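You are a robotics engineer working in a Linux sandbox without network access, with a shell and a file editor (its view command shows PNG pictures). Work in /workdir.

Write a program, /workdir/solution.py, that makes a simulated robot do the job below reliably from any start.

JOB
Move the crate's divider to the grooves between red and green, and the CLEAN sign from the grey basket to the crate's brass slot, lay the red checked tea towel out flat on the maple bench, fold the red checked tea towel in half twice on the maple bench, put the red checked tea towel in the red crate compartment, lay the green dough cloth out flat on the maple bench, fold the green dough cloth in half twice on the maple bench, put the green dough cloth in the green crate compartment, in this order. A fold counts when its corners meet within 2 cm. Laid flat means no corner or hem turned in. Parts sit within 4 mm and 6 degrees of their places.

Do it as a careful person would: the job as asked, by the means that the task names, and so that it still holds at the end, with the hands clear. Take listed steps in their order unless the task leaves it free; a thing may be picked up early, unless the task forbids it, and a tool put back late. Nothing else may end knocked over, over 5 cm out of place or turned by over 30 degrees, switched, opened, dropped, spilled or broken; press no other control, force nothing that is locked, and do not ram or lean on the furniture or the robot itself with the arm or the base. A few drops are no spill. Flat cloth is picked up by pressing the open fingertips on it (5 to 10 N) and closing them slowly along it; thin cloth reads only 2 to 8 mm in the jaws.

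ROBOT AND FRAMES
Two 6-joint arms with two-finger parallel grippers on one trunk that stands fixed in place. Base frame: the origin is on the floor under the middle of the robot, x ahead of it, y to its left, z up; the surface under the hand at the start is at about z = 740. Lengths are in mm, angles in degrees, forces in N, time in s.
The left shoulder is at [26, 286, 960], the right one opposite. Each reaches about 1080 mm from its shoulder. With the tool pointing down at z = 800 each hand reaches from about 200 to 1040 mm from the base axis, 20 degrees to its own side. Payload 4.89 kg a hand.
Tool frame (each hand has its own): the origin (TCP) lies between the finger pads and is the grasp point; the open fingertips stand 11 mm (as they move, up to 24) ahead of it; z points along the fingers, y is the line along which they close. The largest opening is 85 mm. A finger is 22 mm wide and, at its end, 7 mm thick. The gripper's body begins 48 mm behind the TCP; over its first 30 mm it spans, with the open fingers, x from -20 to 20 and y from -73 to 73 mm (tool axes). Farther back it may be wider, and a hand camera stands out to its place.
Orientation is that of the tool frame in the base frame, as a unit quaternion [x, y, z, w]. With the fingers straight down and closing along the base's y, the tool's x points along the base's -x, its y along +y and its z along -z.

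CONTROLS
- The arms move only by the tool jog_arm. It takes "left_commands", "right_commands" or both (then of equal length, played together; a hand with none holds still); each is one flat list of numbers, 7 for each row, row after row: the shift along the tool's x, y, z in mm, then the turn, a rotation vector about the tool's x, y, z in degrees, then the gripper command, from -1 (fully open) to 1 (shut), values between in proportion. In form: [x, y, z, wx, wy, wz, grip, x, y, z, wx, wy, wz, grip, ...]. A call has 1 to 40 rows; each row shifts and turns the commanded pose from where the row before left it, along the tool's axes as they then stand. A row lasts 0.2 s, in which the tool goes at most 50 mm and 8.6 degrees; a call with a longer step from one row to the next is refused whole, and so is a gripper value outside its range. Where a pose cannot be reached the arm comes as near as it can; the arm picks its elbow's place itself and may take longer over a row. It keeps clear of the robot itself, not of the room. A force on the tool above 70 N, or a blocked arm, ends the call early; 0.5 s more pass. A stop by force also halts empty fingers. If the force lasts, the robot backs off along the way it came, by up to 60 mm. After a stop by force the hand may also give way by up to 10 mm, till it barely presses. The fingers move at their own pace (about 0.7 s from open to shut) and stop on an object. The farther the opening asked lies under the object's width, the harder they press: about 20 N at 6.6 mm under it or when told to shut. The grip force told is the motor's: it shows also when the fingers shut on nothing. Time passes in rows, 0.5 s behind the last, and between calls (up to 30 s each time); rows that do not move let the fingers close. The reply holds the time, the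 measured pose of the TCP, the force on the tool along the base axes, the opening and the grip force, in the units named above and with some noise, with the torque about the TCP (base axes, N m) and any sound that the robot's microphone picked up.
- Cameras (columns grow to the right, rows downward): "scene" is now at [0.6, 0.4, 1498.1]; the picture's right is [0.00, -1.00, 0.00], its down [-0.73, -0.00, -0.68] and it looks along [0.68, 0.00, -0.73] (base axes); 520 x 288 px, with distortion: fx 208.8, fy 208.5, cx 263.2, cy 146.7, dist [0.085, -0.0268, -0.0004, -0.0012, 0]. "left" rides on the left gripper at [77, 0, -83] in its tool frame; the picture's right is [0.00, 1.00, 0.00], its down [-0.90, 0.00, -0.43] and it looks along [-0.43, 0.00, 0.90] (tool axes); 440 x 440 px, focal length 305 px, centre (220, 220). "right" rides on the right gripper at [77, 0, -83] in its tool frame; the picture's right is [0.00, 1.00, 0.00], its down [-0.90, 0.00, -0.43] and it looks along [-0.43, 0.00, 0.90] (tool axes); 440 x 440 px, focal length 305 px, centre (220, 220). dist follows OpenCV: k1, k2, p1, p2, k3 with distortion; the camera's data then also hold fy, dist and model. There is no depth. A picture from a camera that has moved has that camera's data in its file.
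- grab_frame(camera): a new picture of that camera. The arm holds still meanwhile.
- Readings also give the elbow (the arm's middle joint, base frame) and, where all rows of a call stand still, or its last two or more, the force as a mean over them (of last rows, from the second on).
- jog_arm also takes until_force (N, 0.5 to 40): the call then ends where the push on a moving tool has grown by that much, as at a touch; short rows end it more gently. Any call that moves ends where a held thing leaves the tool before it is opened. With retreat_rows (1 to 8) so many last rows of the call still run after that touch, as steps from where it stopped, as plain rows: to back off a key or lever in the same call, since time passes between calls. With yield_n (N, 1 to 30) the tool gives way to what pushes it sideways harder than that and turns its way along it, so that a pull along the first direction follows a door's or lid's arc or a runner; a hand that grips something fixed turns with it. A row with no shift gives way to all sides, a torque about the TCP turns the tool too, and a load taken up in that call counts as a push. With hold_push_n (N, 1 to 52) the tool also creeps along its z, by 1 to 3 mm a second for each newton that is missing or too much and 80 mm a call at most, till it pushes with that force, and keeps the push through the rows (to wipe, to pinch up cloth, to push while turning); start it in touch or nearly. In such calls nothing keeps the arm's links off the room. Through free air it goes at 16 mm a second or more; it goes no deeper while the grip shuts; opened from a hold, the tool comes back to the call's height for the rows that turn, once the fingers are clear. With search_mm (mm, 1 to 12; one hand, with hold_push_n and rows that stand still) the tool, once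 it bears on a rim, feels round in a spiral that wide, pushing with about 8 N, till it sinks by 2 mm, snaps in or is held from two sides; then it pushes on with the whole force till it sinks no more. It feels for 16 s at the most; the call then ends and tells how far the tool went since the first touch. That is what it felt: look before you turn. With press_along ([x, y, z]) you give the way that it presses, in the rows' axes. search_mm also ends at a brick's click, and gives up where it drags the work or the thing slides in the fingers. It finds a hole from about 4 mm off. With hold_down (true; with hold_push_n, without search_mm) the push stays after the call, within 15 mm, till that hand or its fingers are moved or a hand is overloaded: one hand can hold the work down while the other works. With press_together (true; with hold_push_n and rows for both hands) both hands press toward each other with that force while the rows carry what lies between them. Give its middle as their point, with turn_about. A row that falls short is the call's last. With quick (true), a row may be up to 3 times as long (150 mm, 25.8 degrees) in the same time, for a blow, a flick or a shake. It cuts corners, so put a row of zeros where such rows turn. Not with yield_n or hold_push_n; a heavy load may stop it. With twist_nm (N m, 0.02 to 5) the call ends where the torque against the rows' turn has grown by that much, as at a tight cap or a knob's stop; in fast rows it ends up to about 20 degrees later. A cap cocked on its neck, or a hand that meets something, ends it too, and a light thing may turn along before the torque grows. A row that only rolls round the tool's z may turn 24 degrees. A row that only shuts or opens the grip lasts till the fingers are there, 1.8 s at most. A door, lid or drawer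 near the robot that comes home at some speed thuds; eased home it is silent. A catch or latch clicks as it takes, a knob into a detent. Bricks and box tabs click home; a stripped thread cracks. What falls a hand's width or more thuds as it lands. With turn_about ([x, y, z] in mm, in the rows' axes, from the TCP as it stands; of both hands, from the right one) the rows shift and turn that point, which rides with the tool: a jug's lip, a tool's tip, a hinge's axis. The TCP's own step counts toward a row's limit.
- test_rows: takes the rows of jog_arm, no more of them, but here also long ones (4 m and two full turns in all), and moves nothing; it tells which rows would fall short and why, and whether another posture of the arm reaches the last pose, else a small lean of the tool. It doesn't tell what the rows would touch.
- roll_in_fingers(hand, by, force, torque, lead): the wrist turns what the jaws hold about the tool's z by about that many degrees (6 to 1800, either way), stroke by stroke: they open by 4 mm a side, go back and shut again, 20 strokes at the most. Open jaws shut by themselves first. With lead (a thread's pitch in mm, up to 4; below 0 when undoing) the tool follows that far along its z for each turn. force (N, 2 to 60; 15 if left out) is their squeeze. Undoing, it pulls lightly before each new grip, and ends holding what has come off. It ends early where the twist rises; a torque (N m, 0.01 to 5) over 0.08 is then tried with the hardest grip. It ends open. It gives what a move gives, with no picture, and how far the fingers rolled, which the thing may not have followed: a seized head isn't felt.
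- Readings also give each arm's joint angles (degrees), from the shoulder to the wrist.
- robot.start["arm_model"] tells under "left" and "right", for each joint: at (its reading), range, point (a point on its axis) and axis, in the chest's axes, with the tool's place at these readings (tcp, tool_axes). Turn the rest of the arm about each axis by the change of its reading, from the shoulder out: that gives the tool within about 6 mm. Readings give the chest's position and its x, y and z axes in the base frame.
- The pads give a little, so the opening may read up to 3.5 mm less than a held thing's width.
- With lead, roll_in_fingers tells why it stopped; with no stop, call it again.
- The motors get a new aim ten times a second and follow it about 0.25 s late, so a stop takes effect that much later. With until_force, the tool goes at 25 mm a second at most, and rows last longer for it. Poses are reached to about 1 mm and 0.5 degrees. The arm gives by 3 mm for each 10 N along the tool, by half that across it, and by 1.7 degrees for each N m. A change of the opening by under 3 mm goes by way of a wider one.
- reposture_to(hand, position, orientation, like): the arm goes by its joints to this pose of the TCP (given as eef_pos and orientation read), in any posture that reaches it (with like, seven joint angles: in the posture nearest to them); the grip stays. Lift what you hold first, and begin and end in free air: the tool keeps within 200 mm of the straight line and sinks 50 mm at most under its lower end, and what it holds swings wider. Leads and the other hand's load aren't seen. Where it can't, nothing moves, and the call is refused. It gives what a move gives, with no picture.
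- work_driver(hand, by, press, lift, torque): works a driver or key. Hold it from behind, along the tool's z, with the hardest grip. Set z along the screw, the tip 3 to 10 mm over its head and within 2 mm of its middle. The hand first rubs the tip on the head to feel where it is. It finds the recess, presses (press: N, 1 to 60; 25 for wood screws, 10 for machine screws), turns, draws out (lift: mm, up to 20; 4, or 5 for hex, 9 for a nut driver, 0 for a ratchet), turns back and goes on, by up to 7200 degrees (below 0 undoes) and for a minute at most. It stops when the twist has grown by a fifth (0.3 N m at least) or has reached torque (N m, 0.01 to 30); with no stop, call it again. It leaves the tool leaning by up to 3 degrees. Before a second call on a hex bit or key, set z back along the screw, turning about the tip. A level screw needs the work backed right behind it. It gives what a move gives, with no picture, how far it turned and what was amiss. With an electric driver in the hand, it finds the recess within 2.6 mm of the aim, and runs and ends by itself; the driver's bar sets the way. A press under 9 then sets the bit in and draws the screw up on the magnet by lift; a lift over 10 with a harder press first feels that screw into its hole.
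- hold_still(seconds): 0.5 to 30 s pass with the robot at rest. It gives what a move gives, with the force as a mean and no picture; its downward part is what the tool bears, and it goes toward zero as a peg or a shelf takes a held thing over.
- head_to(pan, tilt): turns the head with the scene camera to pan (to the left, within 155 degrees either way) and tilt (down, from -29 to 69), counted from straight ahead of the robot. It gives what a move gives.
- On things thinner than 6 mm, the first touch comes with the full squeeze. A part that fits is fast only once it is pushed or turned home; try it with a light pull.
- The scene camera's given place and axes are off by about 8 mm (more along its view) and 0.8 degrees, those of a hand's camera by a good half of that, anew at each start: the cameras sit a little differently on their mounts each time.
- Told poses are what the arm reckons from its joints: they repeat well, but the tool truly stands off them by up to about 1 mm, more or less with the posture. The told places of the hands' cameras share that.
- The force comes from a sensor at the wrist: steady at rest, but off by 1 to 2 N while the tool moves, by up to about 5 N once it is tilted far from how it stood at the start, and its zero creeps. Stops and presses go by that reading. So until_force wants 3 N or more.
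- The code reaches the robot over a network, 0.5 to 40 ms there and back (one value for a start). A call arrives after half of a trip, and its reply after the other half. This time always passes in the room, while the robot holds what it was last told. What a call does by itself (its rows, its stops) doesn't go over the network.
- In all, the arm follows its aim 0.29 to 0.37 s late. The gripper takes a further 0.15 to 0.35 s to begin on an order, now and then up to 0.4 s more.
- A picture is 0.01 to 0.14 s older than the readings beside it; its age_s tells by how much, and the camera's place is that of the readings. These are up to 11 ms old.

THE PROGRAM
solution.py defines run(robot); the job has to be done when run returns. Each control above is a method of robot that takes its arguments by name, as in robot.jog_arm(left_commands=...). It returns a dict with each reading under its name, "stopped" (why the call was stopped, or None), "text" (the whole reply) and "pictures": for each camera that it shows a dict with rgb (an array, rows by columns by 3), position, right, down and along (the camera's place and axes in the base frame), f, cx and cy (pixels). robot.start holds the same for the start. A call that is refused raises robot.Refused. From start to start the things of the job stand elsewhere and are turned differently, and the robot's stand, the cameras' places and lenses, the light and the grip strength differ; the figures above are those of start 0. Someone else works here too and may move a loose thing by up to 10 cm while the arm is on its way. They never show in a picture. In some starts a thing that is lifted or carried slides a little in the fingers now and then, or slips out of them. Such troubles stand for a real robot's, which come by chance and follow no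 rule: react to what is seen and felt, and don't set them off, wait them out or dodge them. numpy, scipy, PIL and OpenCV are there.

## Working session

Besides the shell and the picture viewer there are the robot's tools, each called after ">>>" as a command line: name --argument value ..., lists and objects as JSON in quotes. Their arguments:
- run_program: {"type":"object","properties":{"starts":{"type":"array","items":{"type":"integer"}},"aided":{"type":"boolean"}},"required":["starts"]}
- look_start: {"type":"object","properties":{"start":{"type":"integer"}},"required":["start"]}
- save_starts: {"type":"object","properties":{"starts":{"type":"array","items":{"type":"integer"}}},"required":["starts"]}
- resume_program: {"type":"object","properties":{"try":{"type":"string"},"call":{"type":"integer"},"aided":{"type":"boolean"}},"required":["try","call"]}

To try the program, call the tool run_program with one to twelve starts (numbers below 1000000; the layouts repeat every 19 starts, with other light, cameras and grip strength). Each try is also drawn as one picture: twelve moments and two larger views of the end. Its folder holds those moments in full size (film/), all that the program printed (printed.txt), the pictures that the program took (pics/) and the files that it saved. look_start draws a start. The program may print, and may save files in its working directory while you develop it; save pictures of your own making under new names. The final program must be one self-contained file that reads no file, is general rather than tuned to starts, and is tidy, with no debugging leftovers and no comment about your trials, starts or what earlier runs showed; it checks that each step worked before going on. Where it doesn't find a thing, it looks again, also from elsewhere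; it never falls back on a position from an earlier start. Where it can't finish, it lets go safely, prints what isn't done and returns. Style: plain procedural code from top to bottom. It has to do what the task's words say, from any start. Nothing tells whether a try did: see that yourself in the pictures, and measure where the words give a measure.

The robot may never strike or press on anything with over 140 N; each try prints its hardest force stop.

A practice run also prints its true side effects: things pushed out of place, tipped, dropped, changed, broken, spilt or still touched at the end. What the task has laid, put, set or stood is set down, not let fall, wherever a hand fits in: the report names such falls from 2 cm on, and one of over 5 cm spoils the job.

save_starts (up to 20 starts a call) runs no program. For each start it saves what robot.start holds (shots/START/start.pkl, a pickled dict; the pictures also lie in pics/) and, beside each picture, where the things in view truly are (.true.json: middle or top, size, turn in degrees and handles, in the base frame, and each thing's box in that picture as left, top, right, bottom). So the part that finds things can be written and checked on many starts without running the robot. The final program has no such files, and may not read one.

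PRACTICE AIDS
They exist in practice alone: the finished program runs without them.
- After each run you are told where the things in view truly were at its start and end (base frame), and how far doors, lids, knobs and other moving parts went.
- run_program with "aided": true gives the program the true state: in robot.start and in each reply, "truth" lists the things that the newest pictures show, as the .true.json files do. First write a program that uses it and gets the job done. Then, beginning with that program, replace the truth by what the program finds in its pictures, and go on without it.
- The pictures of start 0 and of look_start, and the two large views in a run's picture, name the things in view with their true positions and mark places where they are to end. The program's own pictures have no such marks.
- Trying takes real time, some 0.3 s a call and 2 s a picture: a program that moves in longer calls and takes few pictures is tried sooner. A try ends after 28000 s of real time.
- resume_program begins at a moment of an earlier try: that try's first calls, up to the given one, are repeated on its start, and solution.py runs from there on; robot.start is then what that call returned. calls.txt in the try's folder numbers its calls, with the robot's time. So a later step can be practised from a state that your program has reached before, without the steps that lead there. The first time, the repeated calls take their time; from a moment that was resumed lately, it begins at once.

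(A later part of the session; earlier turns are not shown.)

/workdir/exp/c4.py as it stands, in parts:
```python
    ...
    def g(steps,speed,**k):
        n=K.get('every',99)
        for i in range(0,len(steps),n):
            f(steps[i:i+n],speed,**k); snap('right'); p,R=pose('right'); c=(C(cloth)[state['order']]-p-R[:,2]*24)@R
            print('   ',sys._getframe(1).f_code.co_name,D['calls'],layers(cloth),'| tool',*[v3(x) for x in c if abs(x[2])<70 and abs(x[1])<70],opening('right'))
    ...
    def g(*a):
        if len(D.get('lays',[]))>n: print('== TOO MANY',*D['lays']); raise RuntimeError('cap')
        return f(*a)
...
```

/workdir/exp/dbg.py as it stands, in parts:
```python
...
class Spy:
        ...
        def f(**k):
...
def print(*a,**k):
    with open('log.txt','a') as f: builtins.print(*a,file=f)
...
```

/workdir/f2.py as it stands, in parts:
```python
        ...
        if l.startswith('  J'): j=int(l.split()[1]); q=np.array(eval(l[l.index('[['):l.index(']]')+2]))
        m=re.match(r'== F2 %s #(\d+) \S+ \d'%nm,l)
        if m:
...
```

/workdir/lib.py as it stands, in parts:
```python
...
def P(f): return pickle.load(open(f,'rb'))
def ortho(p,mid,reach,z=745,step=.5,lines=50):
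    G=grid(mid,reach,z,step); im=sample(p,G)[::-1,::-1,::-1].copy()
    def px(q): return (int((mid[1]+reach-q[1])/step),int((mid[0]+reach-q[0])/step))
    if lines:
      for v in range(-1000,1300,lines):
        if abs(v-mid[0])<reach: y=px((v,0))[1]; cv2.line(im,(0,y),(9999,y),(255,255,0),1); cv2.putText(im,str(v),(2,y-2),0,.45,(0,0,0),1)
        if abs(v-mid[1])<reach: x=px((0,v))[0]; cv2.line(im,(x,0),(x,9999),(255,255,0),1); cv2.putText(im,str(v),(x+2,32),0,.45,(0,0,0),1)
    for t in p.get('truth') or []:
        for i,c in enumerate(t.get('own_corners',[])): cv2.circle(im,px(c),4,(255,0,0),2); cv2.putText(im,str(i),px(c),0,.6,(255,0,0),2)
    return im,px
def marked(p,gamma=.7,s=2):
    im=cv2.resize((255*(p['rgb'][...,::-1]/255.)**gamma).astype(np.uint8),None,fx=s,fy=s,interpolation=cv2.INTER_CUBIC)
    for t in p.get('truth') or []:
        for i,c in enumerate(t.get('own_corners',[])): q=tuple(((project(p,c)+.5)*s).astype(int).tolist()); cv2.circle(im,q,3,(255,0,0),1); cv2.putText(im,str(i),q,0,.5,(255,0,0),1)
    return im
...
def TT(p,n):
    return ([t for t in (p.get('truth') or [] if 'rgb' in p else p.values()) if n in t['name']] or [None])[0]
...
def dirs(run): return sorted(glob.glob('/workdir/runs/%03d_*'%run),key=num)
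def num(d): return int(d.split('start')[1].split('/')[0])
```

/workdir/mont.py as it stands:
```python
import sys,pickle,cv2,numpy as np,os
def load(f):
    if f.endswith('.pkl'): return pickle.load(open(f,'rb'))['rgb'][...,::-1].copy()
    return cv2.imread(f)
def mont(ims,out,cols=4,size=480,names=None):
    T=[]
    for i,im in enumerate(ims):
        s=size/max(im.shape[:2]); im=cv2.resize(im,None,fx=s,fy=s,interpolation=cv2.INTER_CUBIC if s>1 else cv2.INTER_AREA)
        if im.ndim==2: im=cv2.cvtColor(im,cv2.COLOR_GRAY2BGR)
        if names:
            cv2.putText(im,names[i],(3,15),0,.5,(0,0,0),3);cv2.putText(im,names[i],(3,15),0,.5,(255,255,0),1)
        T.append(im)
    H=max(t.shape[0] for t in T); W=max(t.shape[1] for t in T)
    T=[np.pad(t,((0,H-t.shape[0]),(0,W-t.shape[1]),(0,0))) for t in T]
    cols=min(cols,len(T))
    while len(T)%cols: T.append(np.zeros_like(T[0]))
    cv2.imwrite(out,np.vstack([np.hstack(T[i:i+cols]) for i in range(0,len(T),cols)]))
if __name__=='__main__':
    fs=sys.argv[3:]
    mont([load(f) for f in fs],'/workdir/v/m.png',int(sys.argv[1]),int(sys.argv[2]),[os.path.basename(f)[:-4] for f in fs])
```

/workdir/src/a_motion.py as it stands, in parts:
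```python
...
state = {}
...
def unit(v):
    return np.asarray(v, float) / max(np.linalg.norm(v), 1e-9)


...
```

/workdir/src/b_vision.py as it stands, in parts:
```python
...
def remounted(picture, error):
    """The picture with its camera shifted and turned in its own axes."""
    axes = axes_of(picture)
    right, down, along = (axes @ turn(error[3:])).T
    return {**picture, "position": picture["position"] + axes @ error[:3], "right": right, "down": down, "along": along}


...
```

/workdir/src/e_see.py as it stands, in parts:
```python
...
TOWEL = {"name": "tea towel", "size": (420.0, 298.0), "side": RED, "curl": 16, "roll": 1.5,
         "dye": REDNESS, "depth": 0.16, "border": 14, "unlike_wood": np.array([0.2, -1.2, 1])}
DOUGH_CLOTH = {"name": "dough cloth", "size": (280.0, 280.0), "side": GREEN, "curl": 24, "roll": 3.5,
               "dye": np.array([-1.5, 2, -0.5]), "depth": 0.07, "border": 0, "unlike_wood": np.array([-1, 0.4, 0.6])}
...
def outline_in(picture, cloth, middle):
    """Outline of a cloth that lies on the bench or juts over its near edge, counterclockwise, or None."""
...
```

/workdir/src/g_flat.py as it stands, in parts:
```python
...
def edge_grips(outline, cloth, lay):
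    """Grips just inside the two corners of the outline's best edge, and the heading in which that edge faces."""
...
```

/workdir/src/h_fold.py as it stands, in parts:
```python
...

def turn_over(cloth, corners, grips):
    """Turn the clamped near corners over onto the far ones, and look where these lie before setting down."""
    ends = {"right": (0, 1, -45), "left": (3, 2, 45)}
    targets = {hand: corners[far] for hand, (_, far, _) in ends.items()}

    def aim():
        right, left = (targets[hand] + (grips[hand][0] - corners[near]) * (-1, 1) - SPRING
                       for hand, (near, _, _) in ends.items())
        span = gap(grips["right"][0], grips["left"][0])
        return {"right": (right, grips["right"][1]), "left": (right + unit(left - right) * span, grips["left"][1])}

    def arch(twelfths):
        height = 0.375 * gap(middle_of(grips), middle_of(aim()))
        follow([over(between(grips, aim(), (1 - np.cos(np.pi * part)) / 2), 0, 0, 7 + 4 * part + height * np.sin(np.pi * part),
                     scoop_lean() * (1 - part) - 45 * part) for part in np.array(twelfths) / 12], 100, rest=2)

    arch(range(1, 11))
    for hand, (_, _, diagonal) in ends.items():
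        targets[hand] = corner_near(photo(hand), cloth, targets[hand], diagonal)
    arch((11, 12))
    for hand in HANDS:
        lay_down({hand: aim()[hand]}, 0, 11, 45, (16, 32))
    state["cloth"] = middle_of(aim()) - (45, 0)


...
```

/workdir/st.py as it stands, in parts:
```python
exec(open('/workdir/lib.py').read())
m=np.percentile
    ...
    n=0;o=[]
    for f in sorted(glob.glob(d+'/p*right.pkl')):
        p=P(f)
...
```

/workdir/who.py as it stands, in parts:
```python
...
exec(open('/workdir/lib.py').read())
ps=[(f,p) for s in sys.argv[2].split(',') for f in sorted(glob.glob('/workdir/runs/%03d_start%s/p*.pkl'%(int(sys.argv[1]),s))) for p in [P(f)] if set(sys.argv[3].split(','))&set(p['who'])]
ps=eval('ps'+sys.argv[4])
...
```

View /workdir/v/m.png

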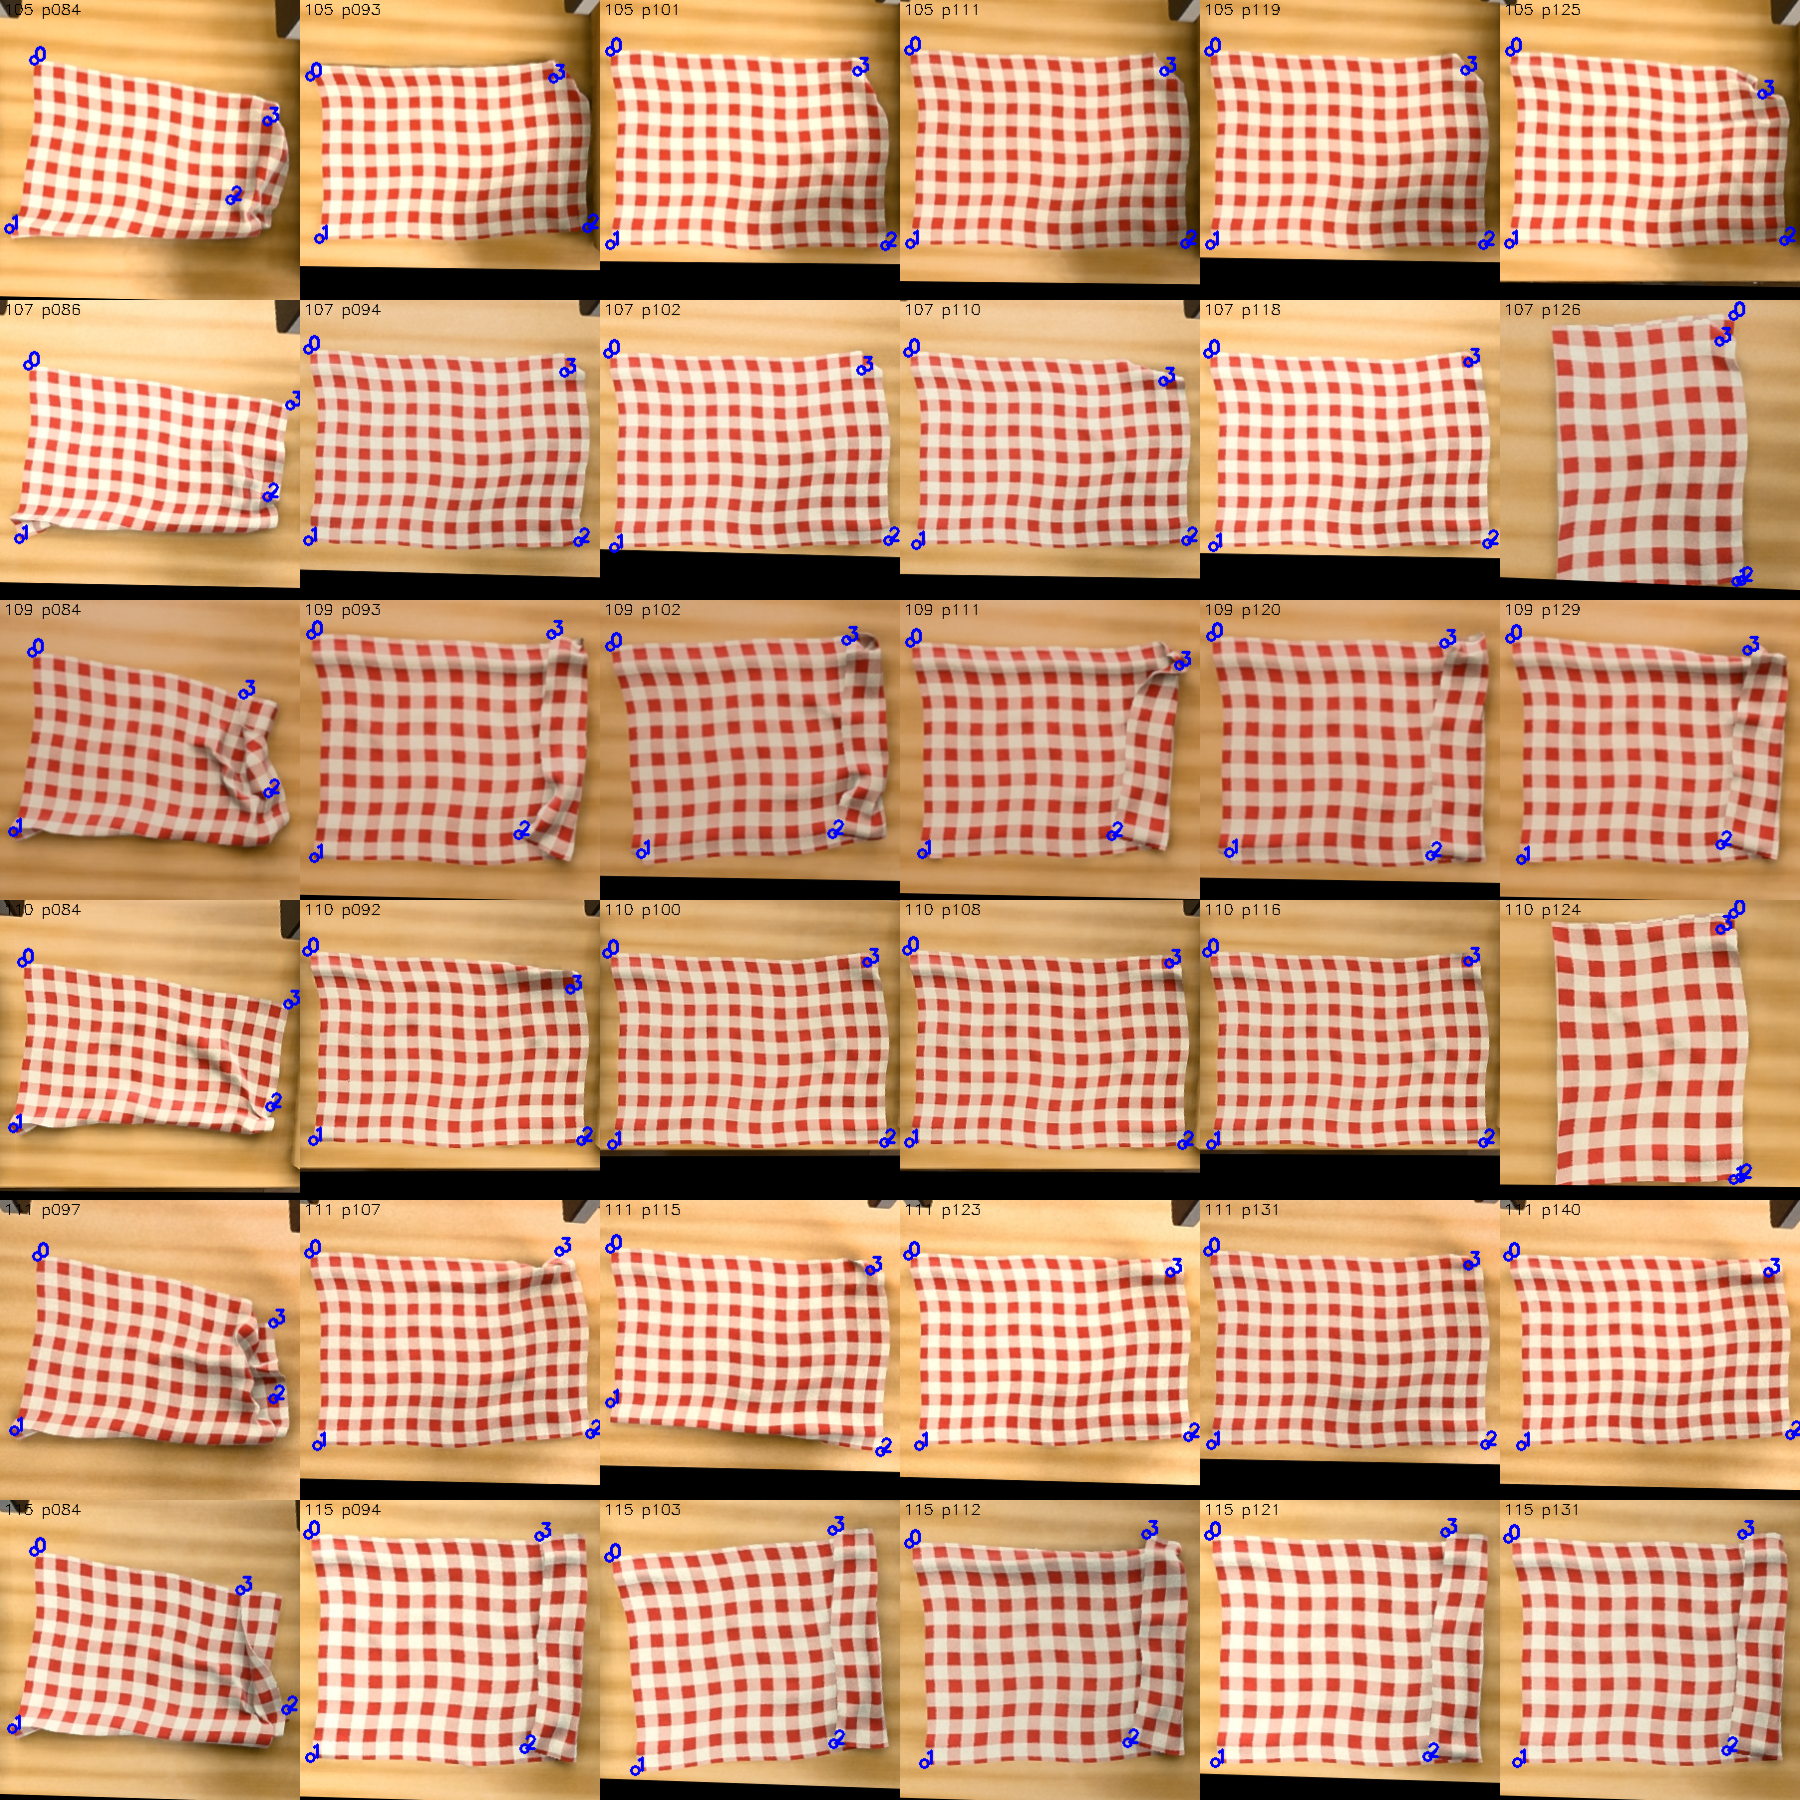

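```bash
cd /workdir && cat > pin.py <<'E'
# pin.py name k RUNS : where the k-th edge pinch of the right hand landed, and the next view
exec(open('/workdir/lib.py').read())
name=sys.argv[1]; k=int(sys.argv[2]); cl=TOWEL if name=='tea' else DOUGH_CLOTH; ims=[]
for run in map(int,sys.argv[3:]):
  for d in dirs(run):
    ps=[p for f in sorted(glob.glob(d+'/p*right.pkl')) for p in [P(f)] if 'see' in p['who'] and (name=='tea')==(not p['state']['filled'])]
    ps=[p for p,q in zip(ps,ps[1:]) if TT(p,name)['own_corners']!=TT(q,name)['own_corners']]
    if len(ps)<k+2: continue
    for j in (k,k+1):
        p=ps[j]; state.update(p['state']); p=remounted(p,state['mounts']['right']); t=TT(p,name); p['truth']=[t]
        o=outline_in(p,cl,state['cloth'])
        if j==k: g,_=edge_grips(o,cl,180*k); pt,R=g['right']; c=np.array(t['own_corners']); i=np.linalg.norm(c[:,:2]-pt,axis=1).argmin()
        c=np.array(t['own_corners'])[i]
        im,px=ortho(p,c[:2]+unit(o.mean(0)-c[:2])*40,65,744,.6,0)
        cv2.polylines(im,[np.array([px(x) for x in o])],True,(255,0,255),1)
        if j==k:
            for s in (1,-1): cv2.line(im,px(pt+s*26*R[:2,1]+11*R[:2,0]),px(pt+s*26*R[:2,1]-11*R[:2,0]),(0,0,0),8)
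        cv2.putText(im,'%d/%d z%d'%(run,num(d),c[2]-740),(3,14),0,.5,(0,0,0),1); ims.append(im)
mont(ims,'/workdir/v/m.png',8,215)
E
python3 pin.py tea 0 51 57
```

```text
(no output)
```

View /workdir/v/m.png

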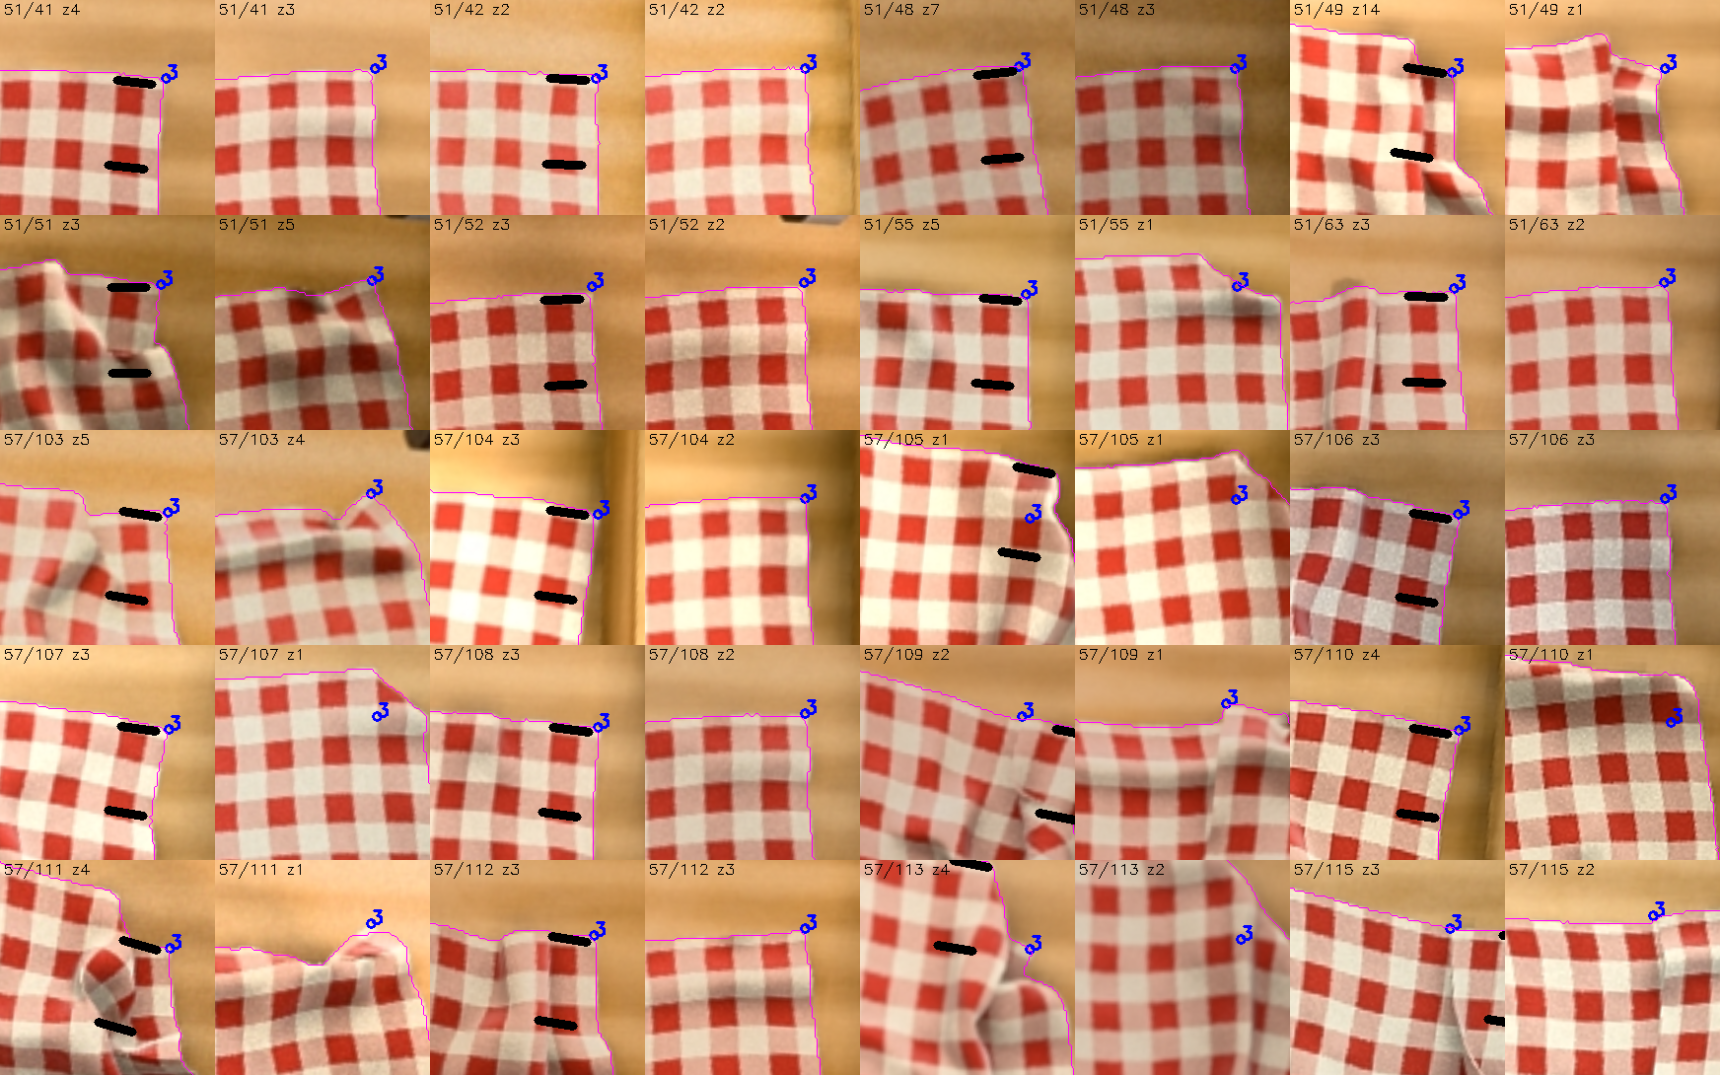

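```bash
cd /workdir; grep -h "shut" runs/057_*/log.txt | tr -d '\n'; echo; cat > un.py <<'E'
exec(open('/workdir/lib.py').read())
run=int(sys.argv[1]); ims=[]
for s in sys.argv[2].split(','):
    fs=sorted(glob.glob('/workdir/runs/%03d_start%s/p*.pkl'%(run,s))); ix=[i for i,f in enumerate(fs) if 'scene' in f and i>12][:2]
    if len(ix)>1 and ix[1]-ix[0]>1: ix=ix[:1]
    for i in [ix[0]-1,ix[0],ix[-1],ix[-1]+1]:
        p=P(fs[i]); im=marked(p,1,3 if 'scene' in fs[i] else 1)
        if 'scene' in fs[i]: im=im[0:640,470:1110]
        cv2.putText(im,s,(5,25),0,.9,(0,0,0),2); ims.append(im)
mont(ims,'/workdir/v/m.png',int(sys.argv[3]),int(sys.argv[4]))
E
python3 un.py 57 103,104,108,110,106 4 380
```

```text
  shut [2.8, 2.4]  shut [3.2, 2.4]  shut [4.4]  shut [2.8, 2.8]  shut [4.8]  shut [2.4, 2.9]  shut [5.2]  shut [2.9, 3.1]  shut [2.9, 2.9]  shut [6.0]  shut [2.8, 2.8]  shut [4.9]  shut [2.8, 3.1]  shut [2.8, 2.4]  shut [3.8]  shut [3.8]  shut [4.9]  shut [3.2, 2.8]  shut [5.2]  shut [3.2, 2.8]  shut [3.1, 2.4]  shut [2.8, 2.8]  shut [4.8]  shut [3.2, 2.4]  shut [3.2, 2.8]  shut [2.3, 2.3]  shut [4.7]  shut [2.7, 2.7]  shut [2.4, 2.4]  shut [4.9]  shut [2.7, 2.7]
```

View /workdir/v/m.png

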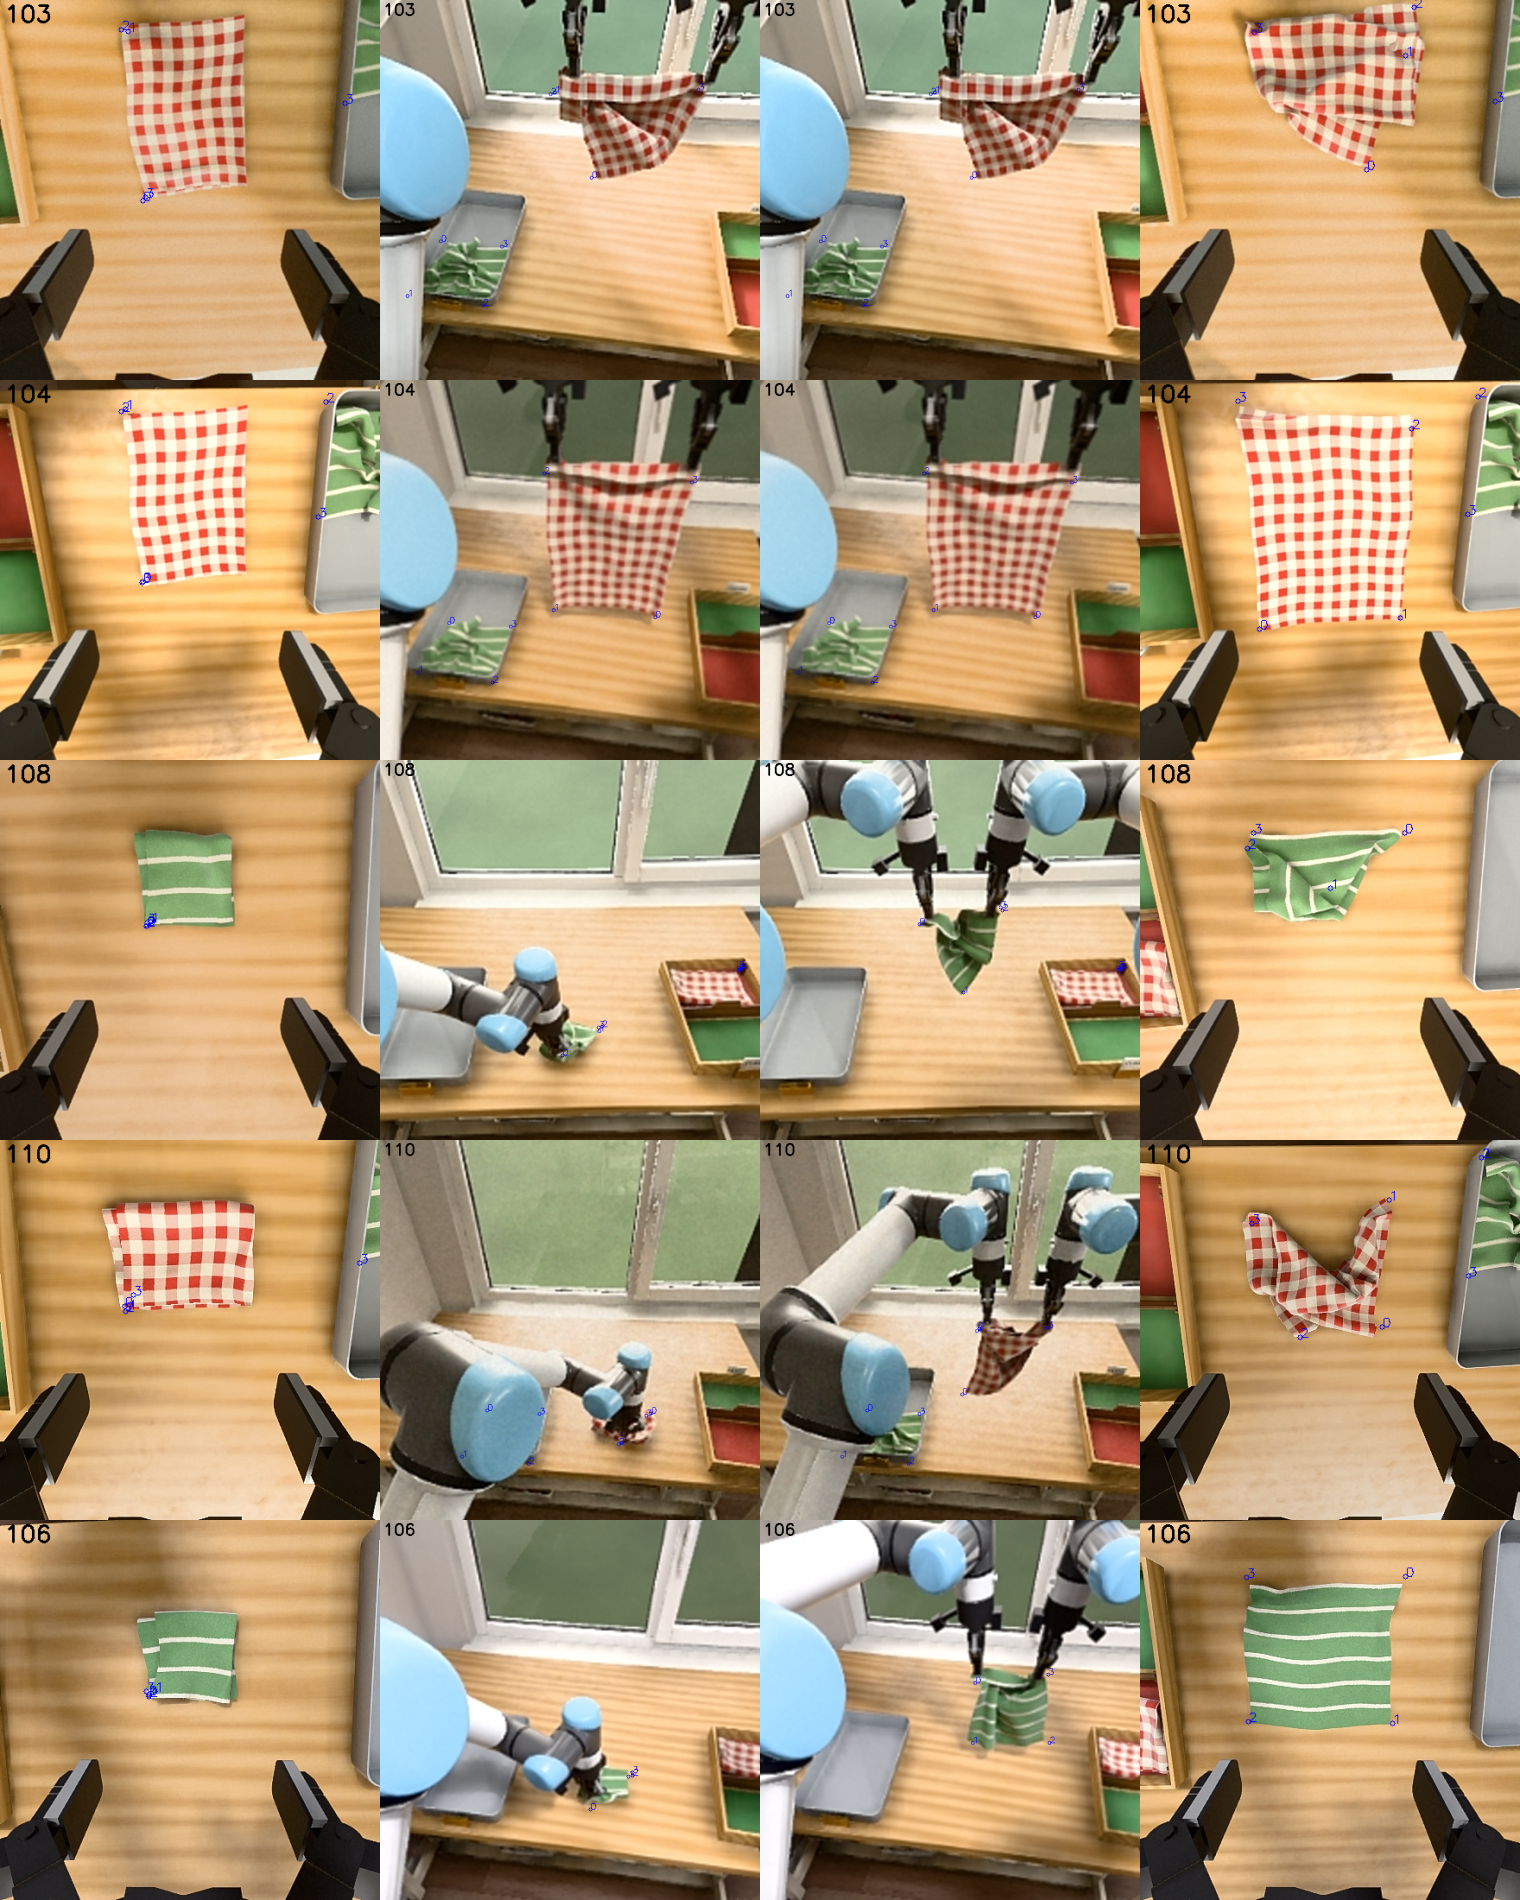

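```bash
cd /workdir && cat > f2v.py <<'E'
# f2v.py RUN start:name:k ... : views round the k-th second fold
exec(open('/workdir/lib.py').read())
import re
run=int(sys.argv[1]); ims=[]
for a in sys.argv[2:]:
    s,name,k=a.split(':'); d='/workdir/runs/%03d_start%s'%(run,s)
    n=[int(x) for x in re.findall(r'== F2 %s #(\d+)'%name[:3],open(d+'/log.txt').read())][int(k)]
    fs=[f for f in sorted(glob.glob(d+'/p*.pkl')) if int(f.split('/')[-1][1:4])<=n]
    ps=[P(f) for f in fs[-9:]]; sees=[p for p in ps if 'see' in p['who']][-3:]; near=[p for p in ps if 'turn_over' in p['who']]
    for p in sees[:2]+near+sees[2:]:
        t=TT(p,name); p['truth']=[t]
        if 'see' in p['who']: im=ortho(remounted(p,p['state']['mounts']['right']),t['centre'],165 if p is not sees[2] else 120,744,.8,0)[0]
        else: im=marked(p,1,1); c=np.array(t['own_corners']); print(a,(c-c[1]).astype(int).tolist())
        cv2.putText(im,s,(5,25),0,.9,(0,0,0),2); ims.append(im)
mont(ims,'/workdir/v/m.png',5,340)
E
python3 f2v.py 57 106:dough:0 111:dough:0 111:dough:1 112:dough:0 | awk 'NR%2==0'
```

```text
106:dough:0 [[-15, -15, 67], [0, 0, 0], [6, -13, 1], [-17, -19, 62]]
111:dough:0 [[-7, -18, 74], [0, 0, 0], [6, -13, 1], [-10, -29, 68]]
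111:dough:1 [[-10, -6, 72], [0, 0, 0], [4, -9, 1], [-11, -11, 69]]
112:dough:0 [[-22, -6, 69], [0, 0, 0], [1, -10, 1], [-23, -9, 66]]
```

View /workdir/v/m.png

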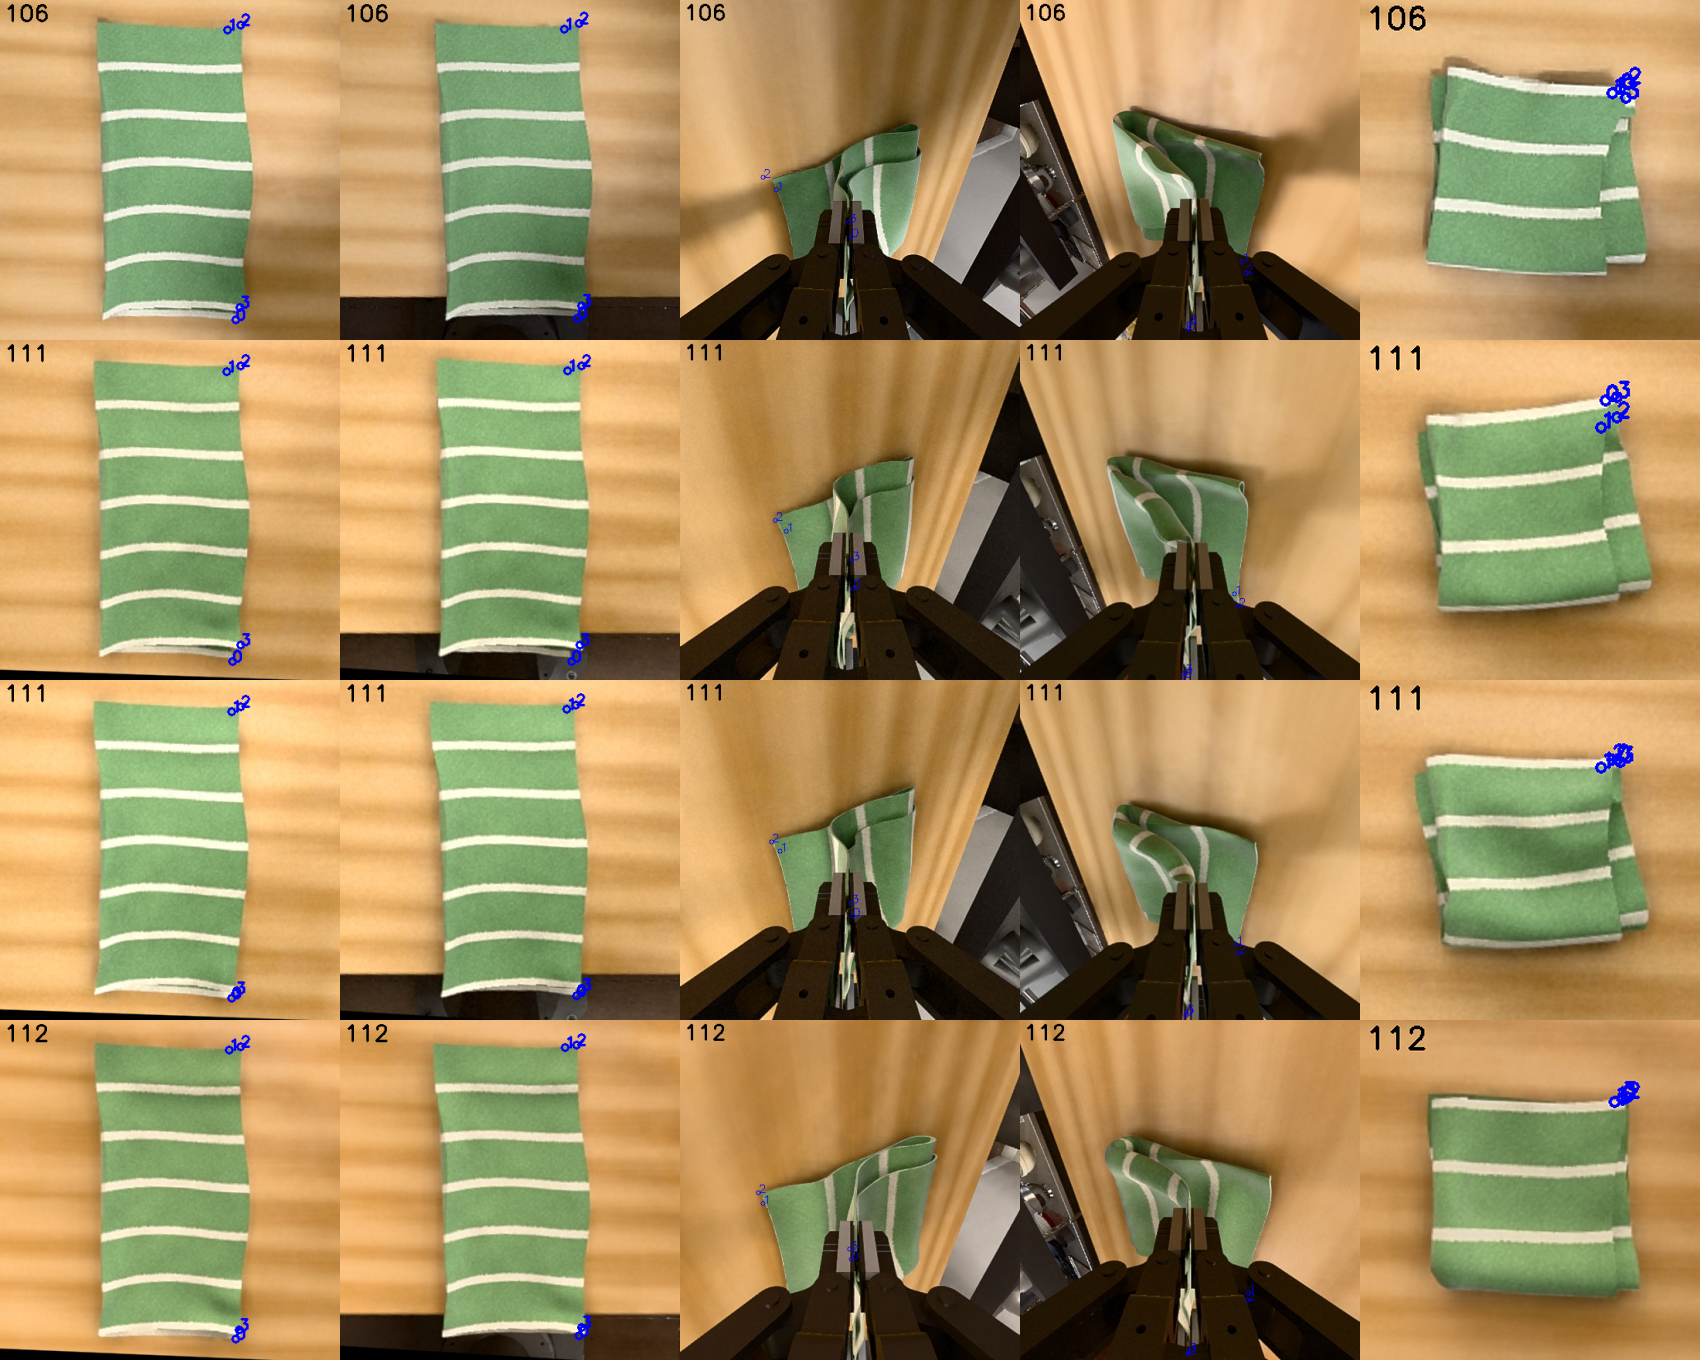

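```bash
cd /workdir && cat > f2m.py <<'E'
# f2m.py RUNS : true moves of the far (bottom) corners and of the carried corners in each second fold
exec(open('/workdir/lib.py').read())
import re
def v(x): return '(%s)'%','.join('%d'%a for a in np.round(x))
out=[]
for run in map(int,sys.argv[1:]):
  for d in dirs(run):
    for name,n,rest in re.findall(r'== F2 (\w+) #(\d+) t=\d+ (\d.*)',open(d+'/log.txt').read()):
        fs=[f for f in sorted(glob.glob(d+'/p*.pkl')) if int(f.split('/')[-1][1:4])<=int(n)]
        ps=[P(f) for f in fs[-16:]]; i=[k for k,p in enumerate(ps) if 'see' in p['who']][-2]
        ps=[p for p in ps[i:] if p['cam']=='right']; cs=[np.array(TT(p,name)['own_corners']) for p in ps]
        far=cs[0][:,0]>cs[0][:,0].mean(); o=cs[0][far].mean(0)
        out.append('%s %d/%d '%(name,run,num(d))+'far '+''.join(v((c[far].mean(0)-o)[:2]) for c in cs[1:])+' top '+''.join(v(c[~far].mean(0)-o) for c in cs[-2:])+' '+re.sub(r'far.*\) ','',rest))
print('\n'.join(sorted(out)))
E
python3 f2m.py 56 57
```

```text
dou 56/152 far (-7,-2)(4,-3) top (-26,2,65)(4,-4,8) 139 138 132 144 S 11
dou 56/19 far (-6,-2)(6,0) top (-23,18,64)(8,18,3) 141 152 136 143 S 23
dou 56/190 far (-10,-1)(-4,-4) top (-29,4,64)(0,-4,4) 141 139 128 145 S 11
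dou 56/209 far (-8,2)(0,-1) top (-36,-14,64)(-16,-17,0) 136 156 132 159 S 46
dou 56/57 far (-8,10)(-3,9) top (-28,0,64)(2,4,8) 142 135 146 142 S 19
dou 56/95 far (-8,-2)(-4,-3) top (-28,11,68)(0,4,3) 141 141 138 142 S 14
dou 57/104 far (-6,3)(-7,2)(-2,1) top (-30,0,67)(-2,-3,7) 138 145 133 144 S 17
dou 57/106 far (-10,12)(-12,10)(2,12) top (-32,0,64)(-2,10,29) 124 143 138 155 S 32
dou 57/106 far (-6,6)(-8,6)(-6,4) top (-31,0,66)(-6,-2,4) 137 144 135 145 S 12
dou 57/107 far (-6,9)(-8,8)(-4,6) top (-28,0,67)(0,0,6) 138 140 136 146 S 13
dou 57/107 far (-8,2)(-8,2)(0,4) top (-27,10,64)(0,12,2) 139 141 139 146 S 12
dou 57/108 far (-5,5)(-8,6)(-6,4) top (-30,2,63)(-7,2,4) 138 139 136 144 S 9
dou 57/111 far (-11,6)(-13,5)(7,10) top (-26,1,70)(9,2,6) 122 143 135 145 S 16
dou 57/111 far (-12,18)(-12,18)(1,16) top (-23,0,70)(18,15,5) 138 141 139 150 S 25
dou 57/112 far (-7,4)(-8,4)(-1,3) top (-31,1,67)(0,2,6) 136 139 135 147 S 11
dou 57/113 far (-10,8)(-11,9)(-10,8) top (-27,0,67)(-1,6,2) 141 139 136 145 S 14
tea 57/104 far (-4,3)(-4,3)(-6,0) top (-30,3,72)(4,0,6) 151 214 148 223 S 16
tea 57/104 far (-5,0)(-6,0)(-12,-3) top (-28,-1,73)(-1,-3,2) 153 211 141 221 S 13
tea 57/106 far (-6,1)(-5,1)(0,3) top (-28,2,70)(-2,2,4) 146 211 151 219 S 7
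tea 57/107 far (-6,3)(-5,4)(4,3) top (-11,-4,70)(19,-5,0) 141 209 153 224 S 34
tea 57/108 far (-4,4)(-4,4)(0,6) top (-25,6,71)(2,7,6) 145 208 151 222 S 9
tea 57/110 far (-6,6)(-6,6)(-10,4) top (-21,-1,72)(5,0,2) 145 208 150 220 S 29
tea 57/111 far (-4,4)(-4,4)(-2,6) top (-14,-3,76)(14,-2,10) 150 207 151 216 S 38
tea 57/112 far (-7,2)(-5,2)(5,1) top (-30,4,70)(4,4,2) 149 210 153 220 S 8
tea 57/113 far (-6,0)(-5,0)(-2,-1) top (-26,-1,62)(2,0,5) 146 210 150 217 S 15
```

```bash
cd /workdir && cat > c1.py <<'E'
exec(open('/workdir/lib.py').read())
ims=[]
for run in map(int,sys.argv[1:]):
  for d in dirs(run):
    for f in sorted(glob.glob(d+'/p*right.pkl')):
        p=P(f)
        if 'see' in p['who']:
            t=TT(p,'tea'); p['truth']=[t]; c=np.array(t['own_corners'])
            im,px=ortho(remounted(p,p['state']['mounts']['right']),c[1,:2]+(25,-15),60,744,.6,0)
            cv2.putText(im,'%d/%d z%d b%d'%(run,num(d),c[1,2]-740,p['state']['basket'][1]-118-c[1,1]),(3,14),0,.5,(0,0,0),1); ims.append(im); break
mont(ims,'/workdir/v/m.png',11,160)
E
python3 c1.py 51 54 57
```

```text
(no output)
```

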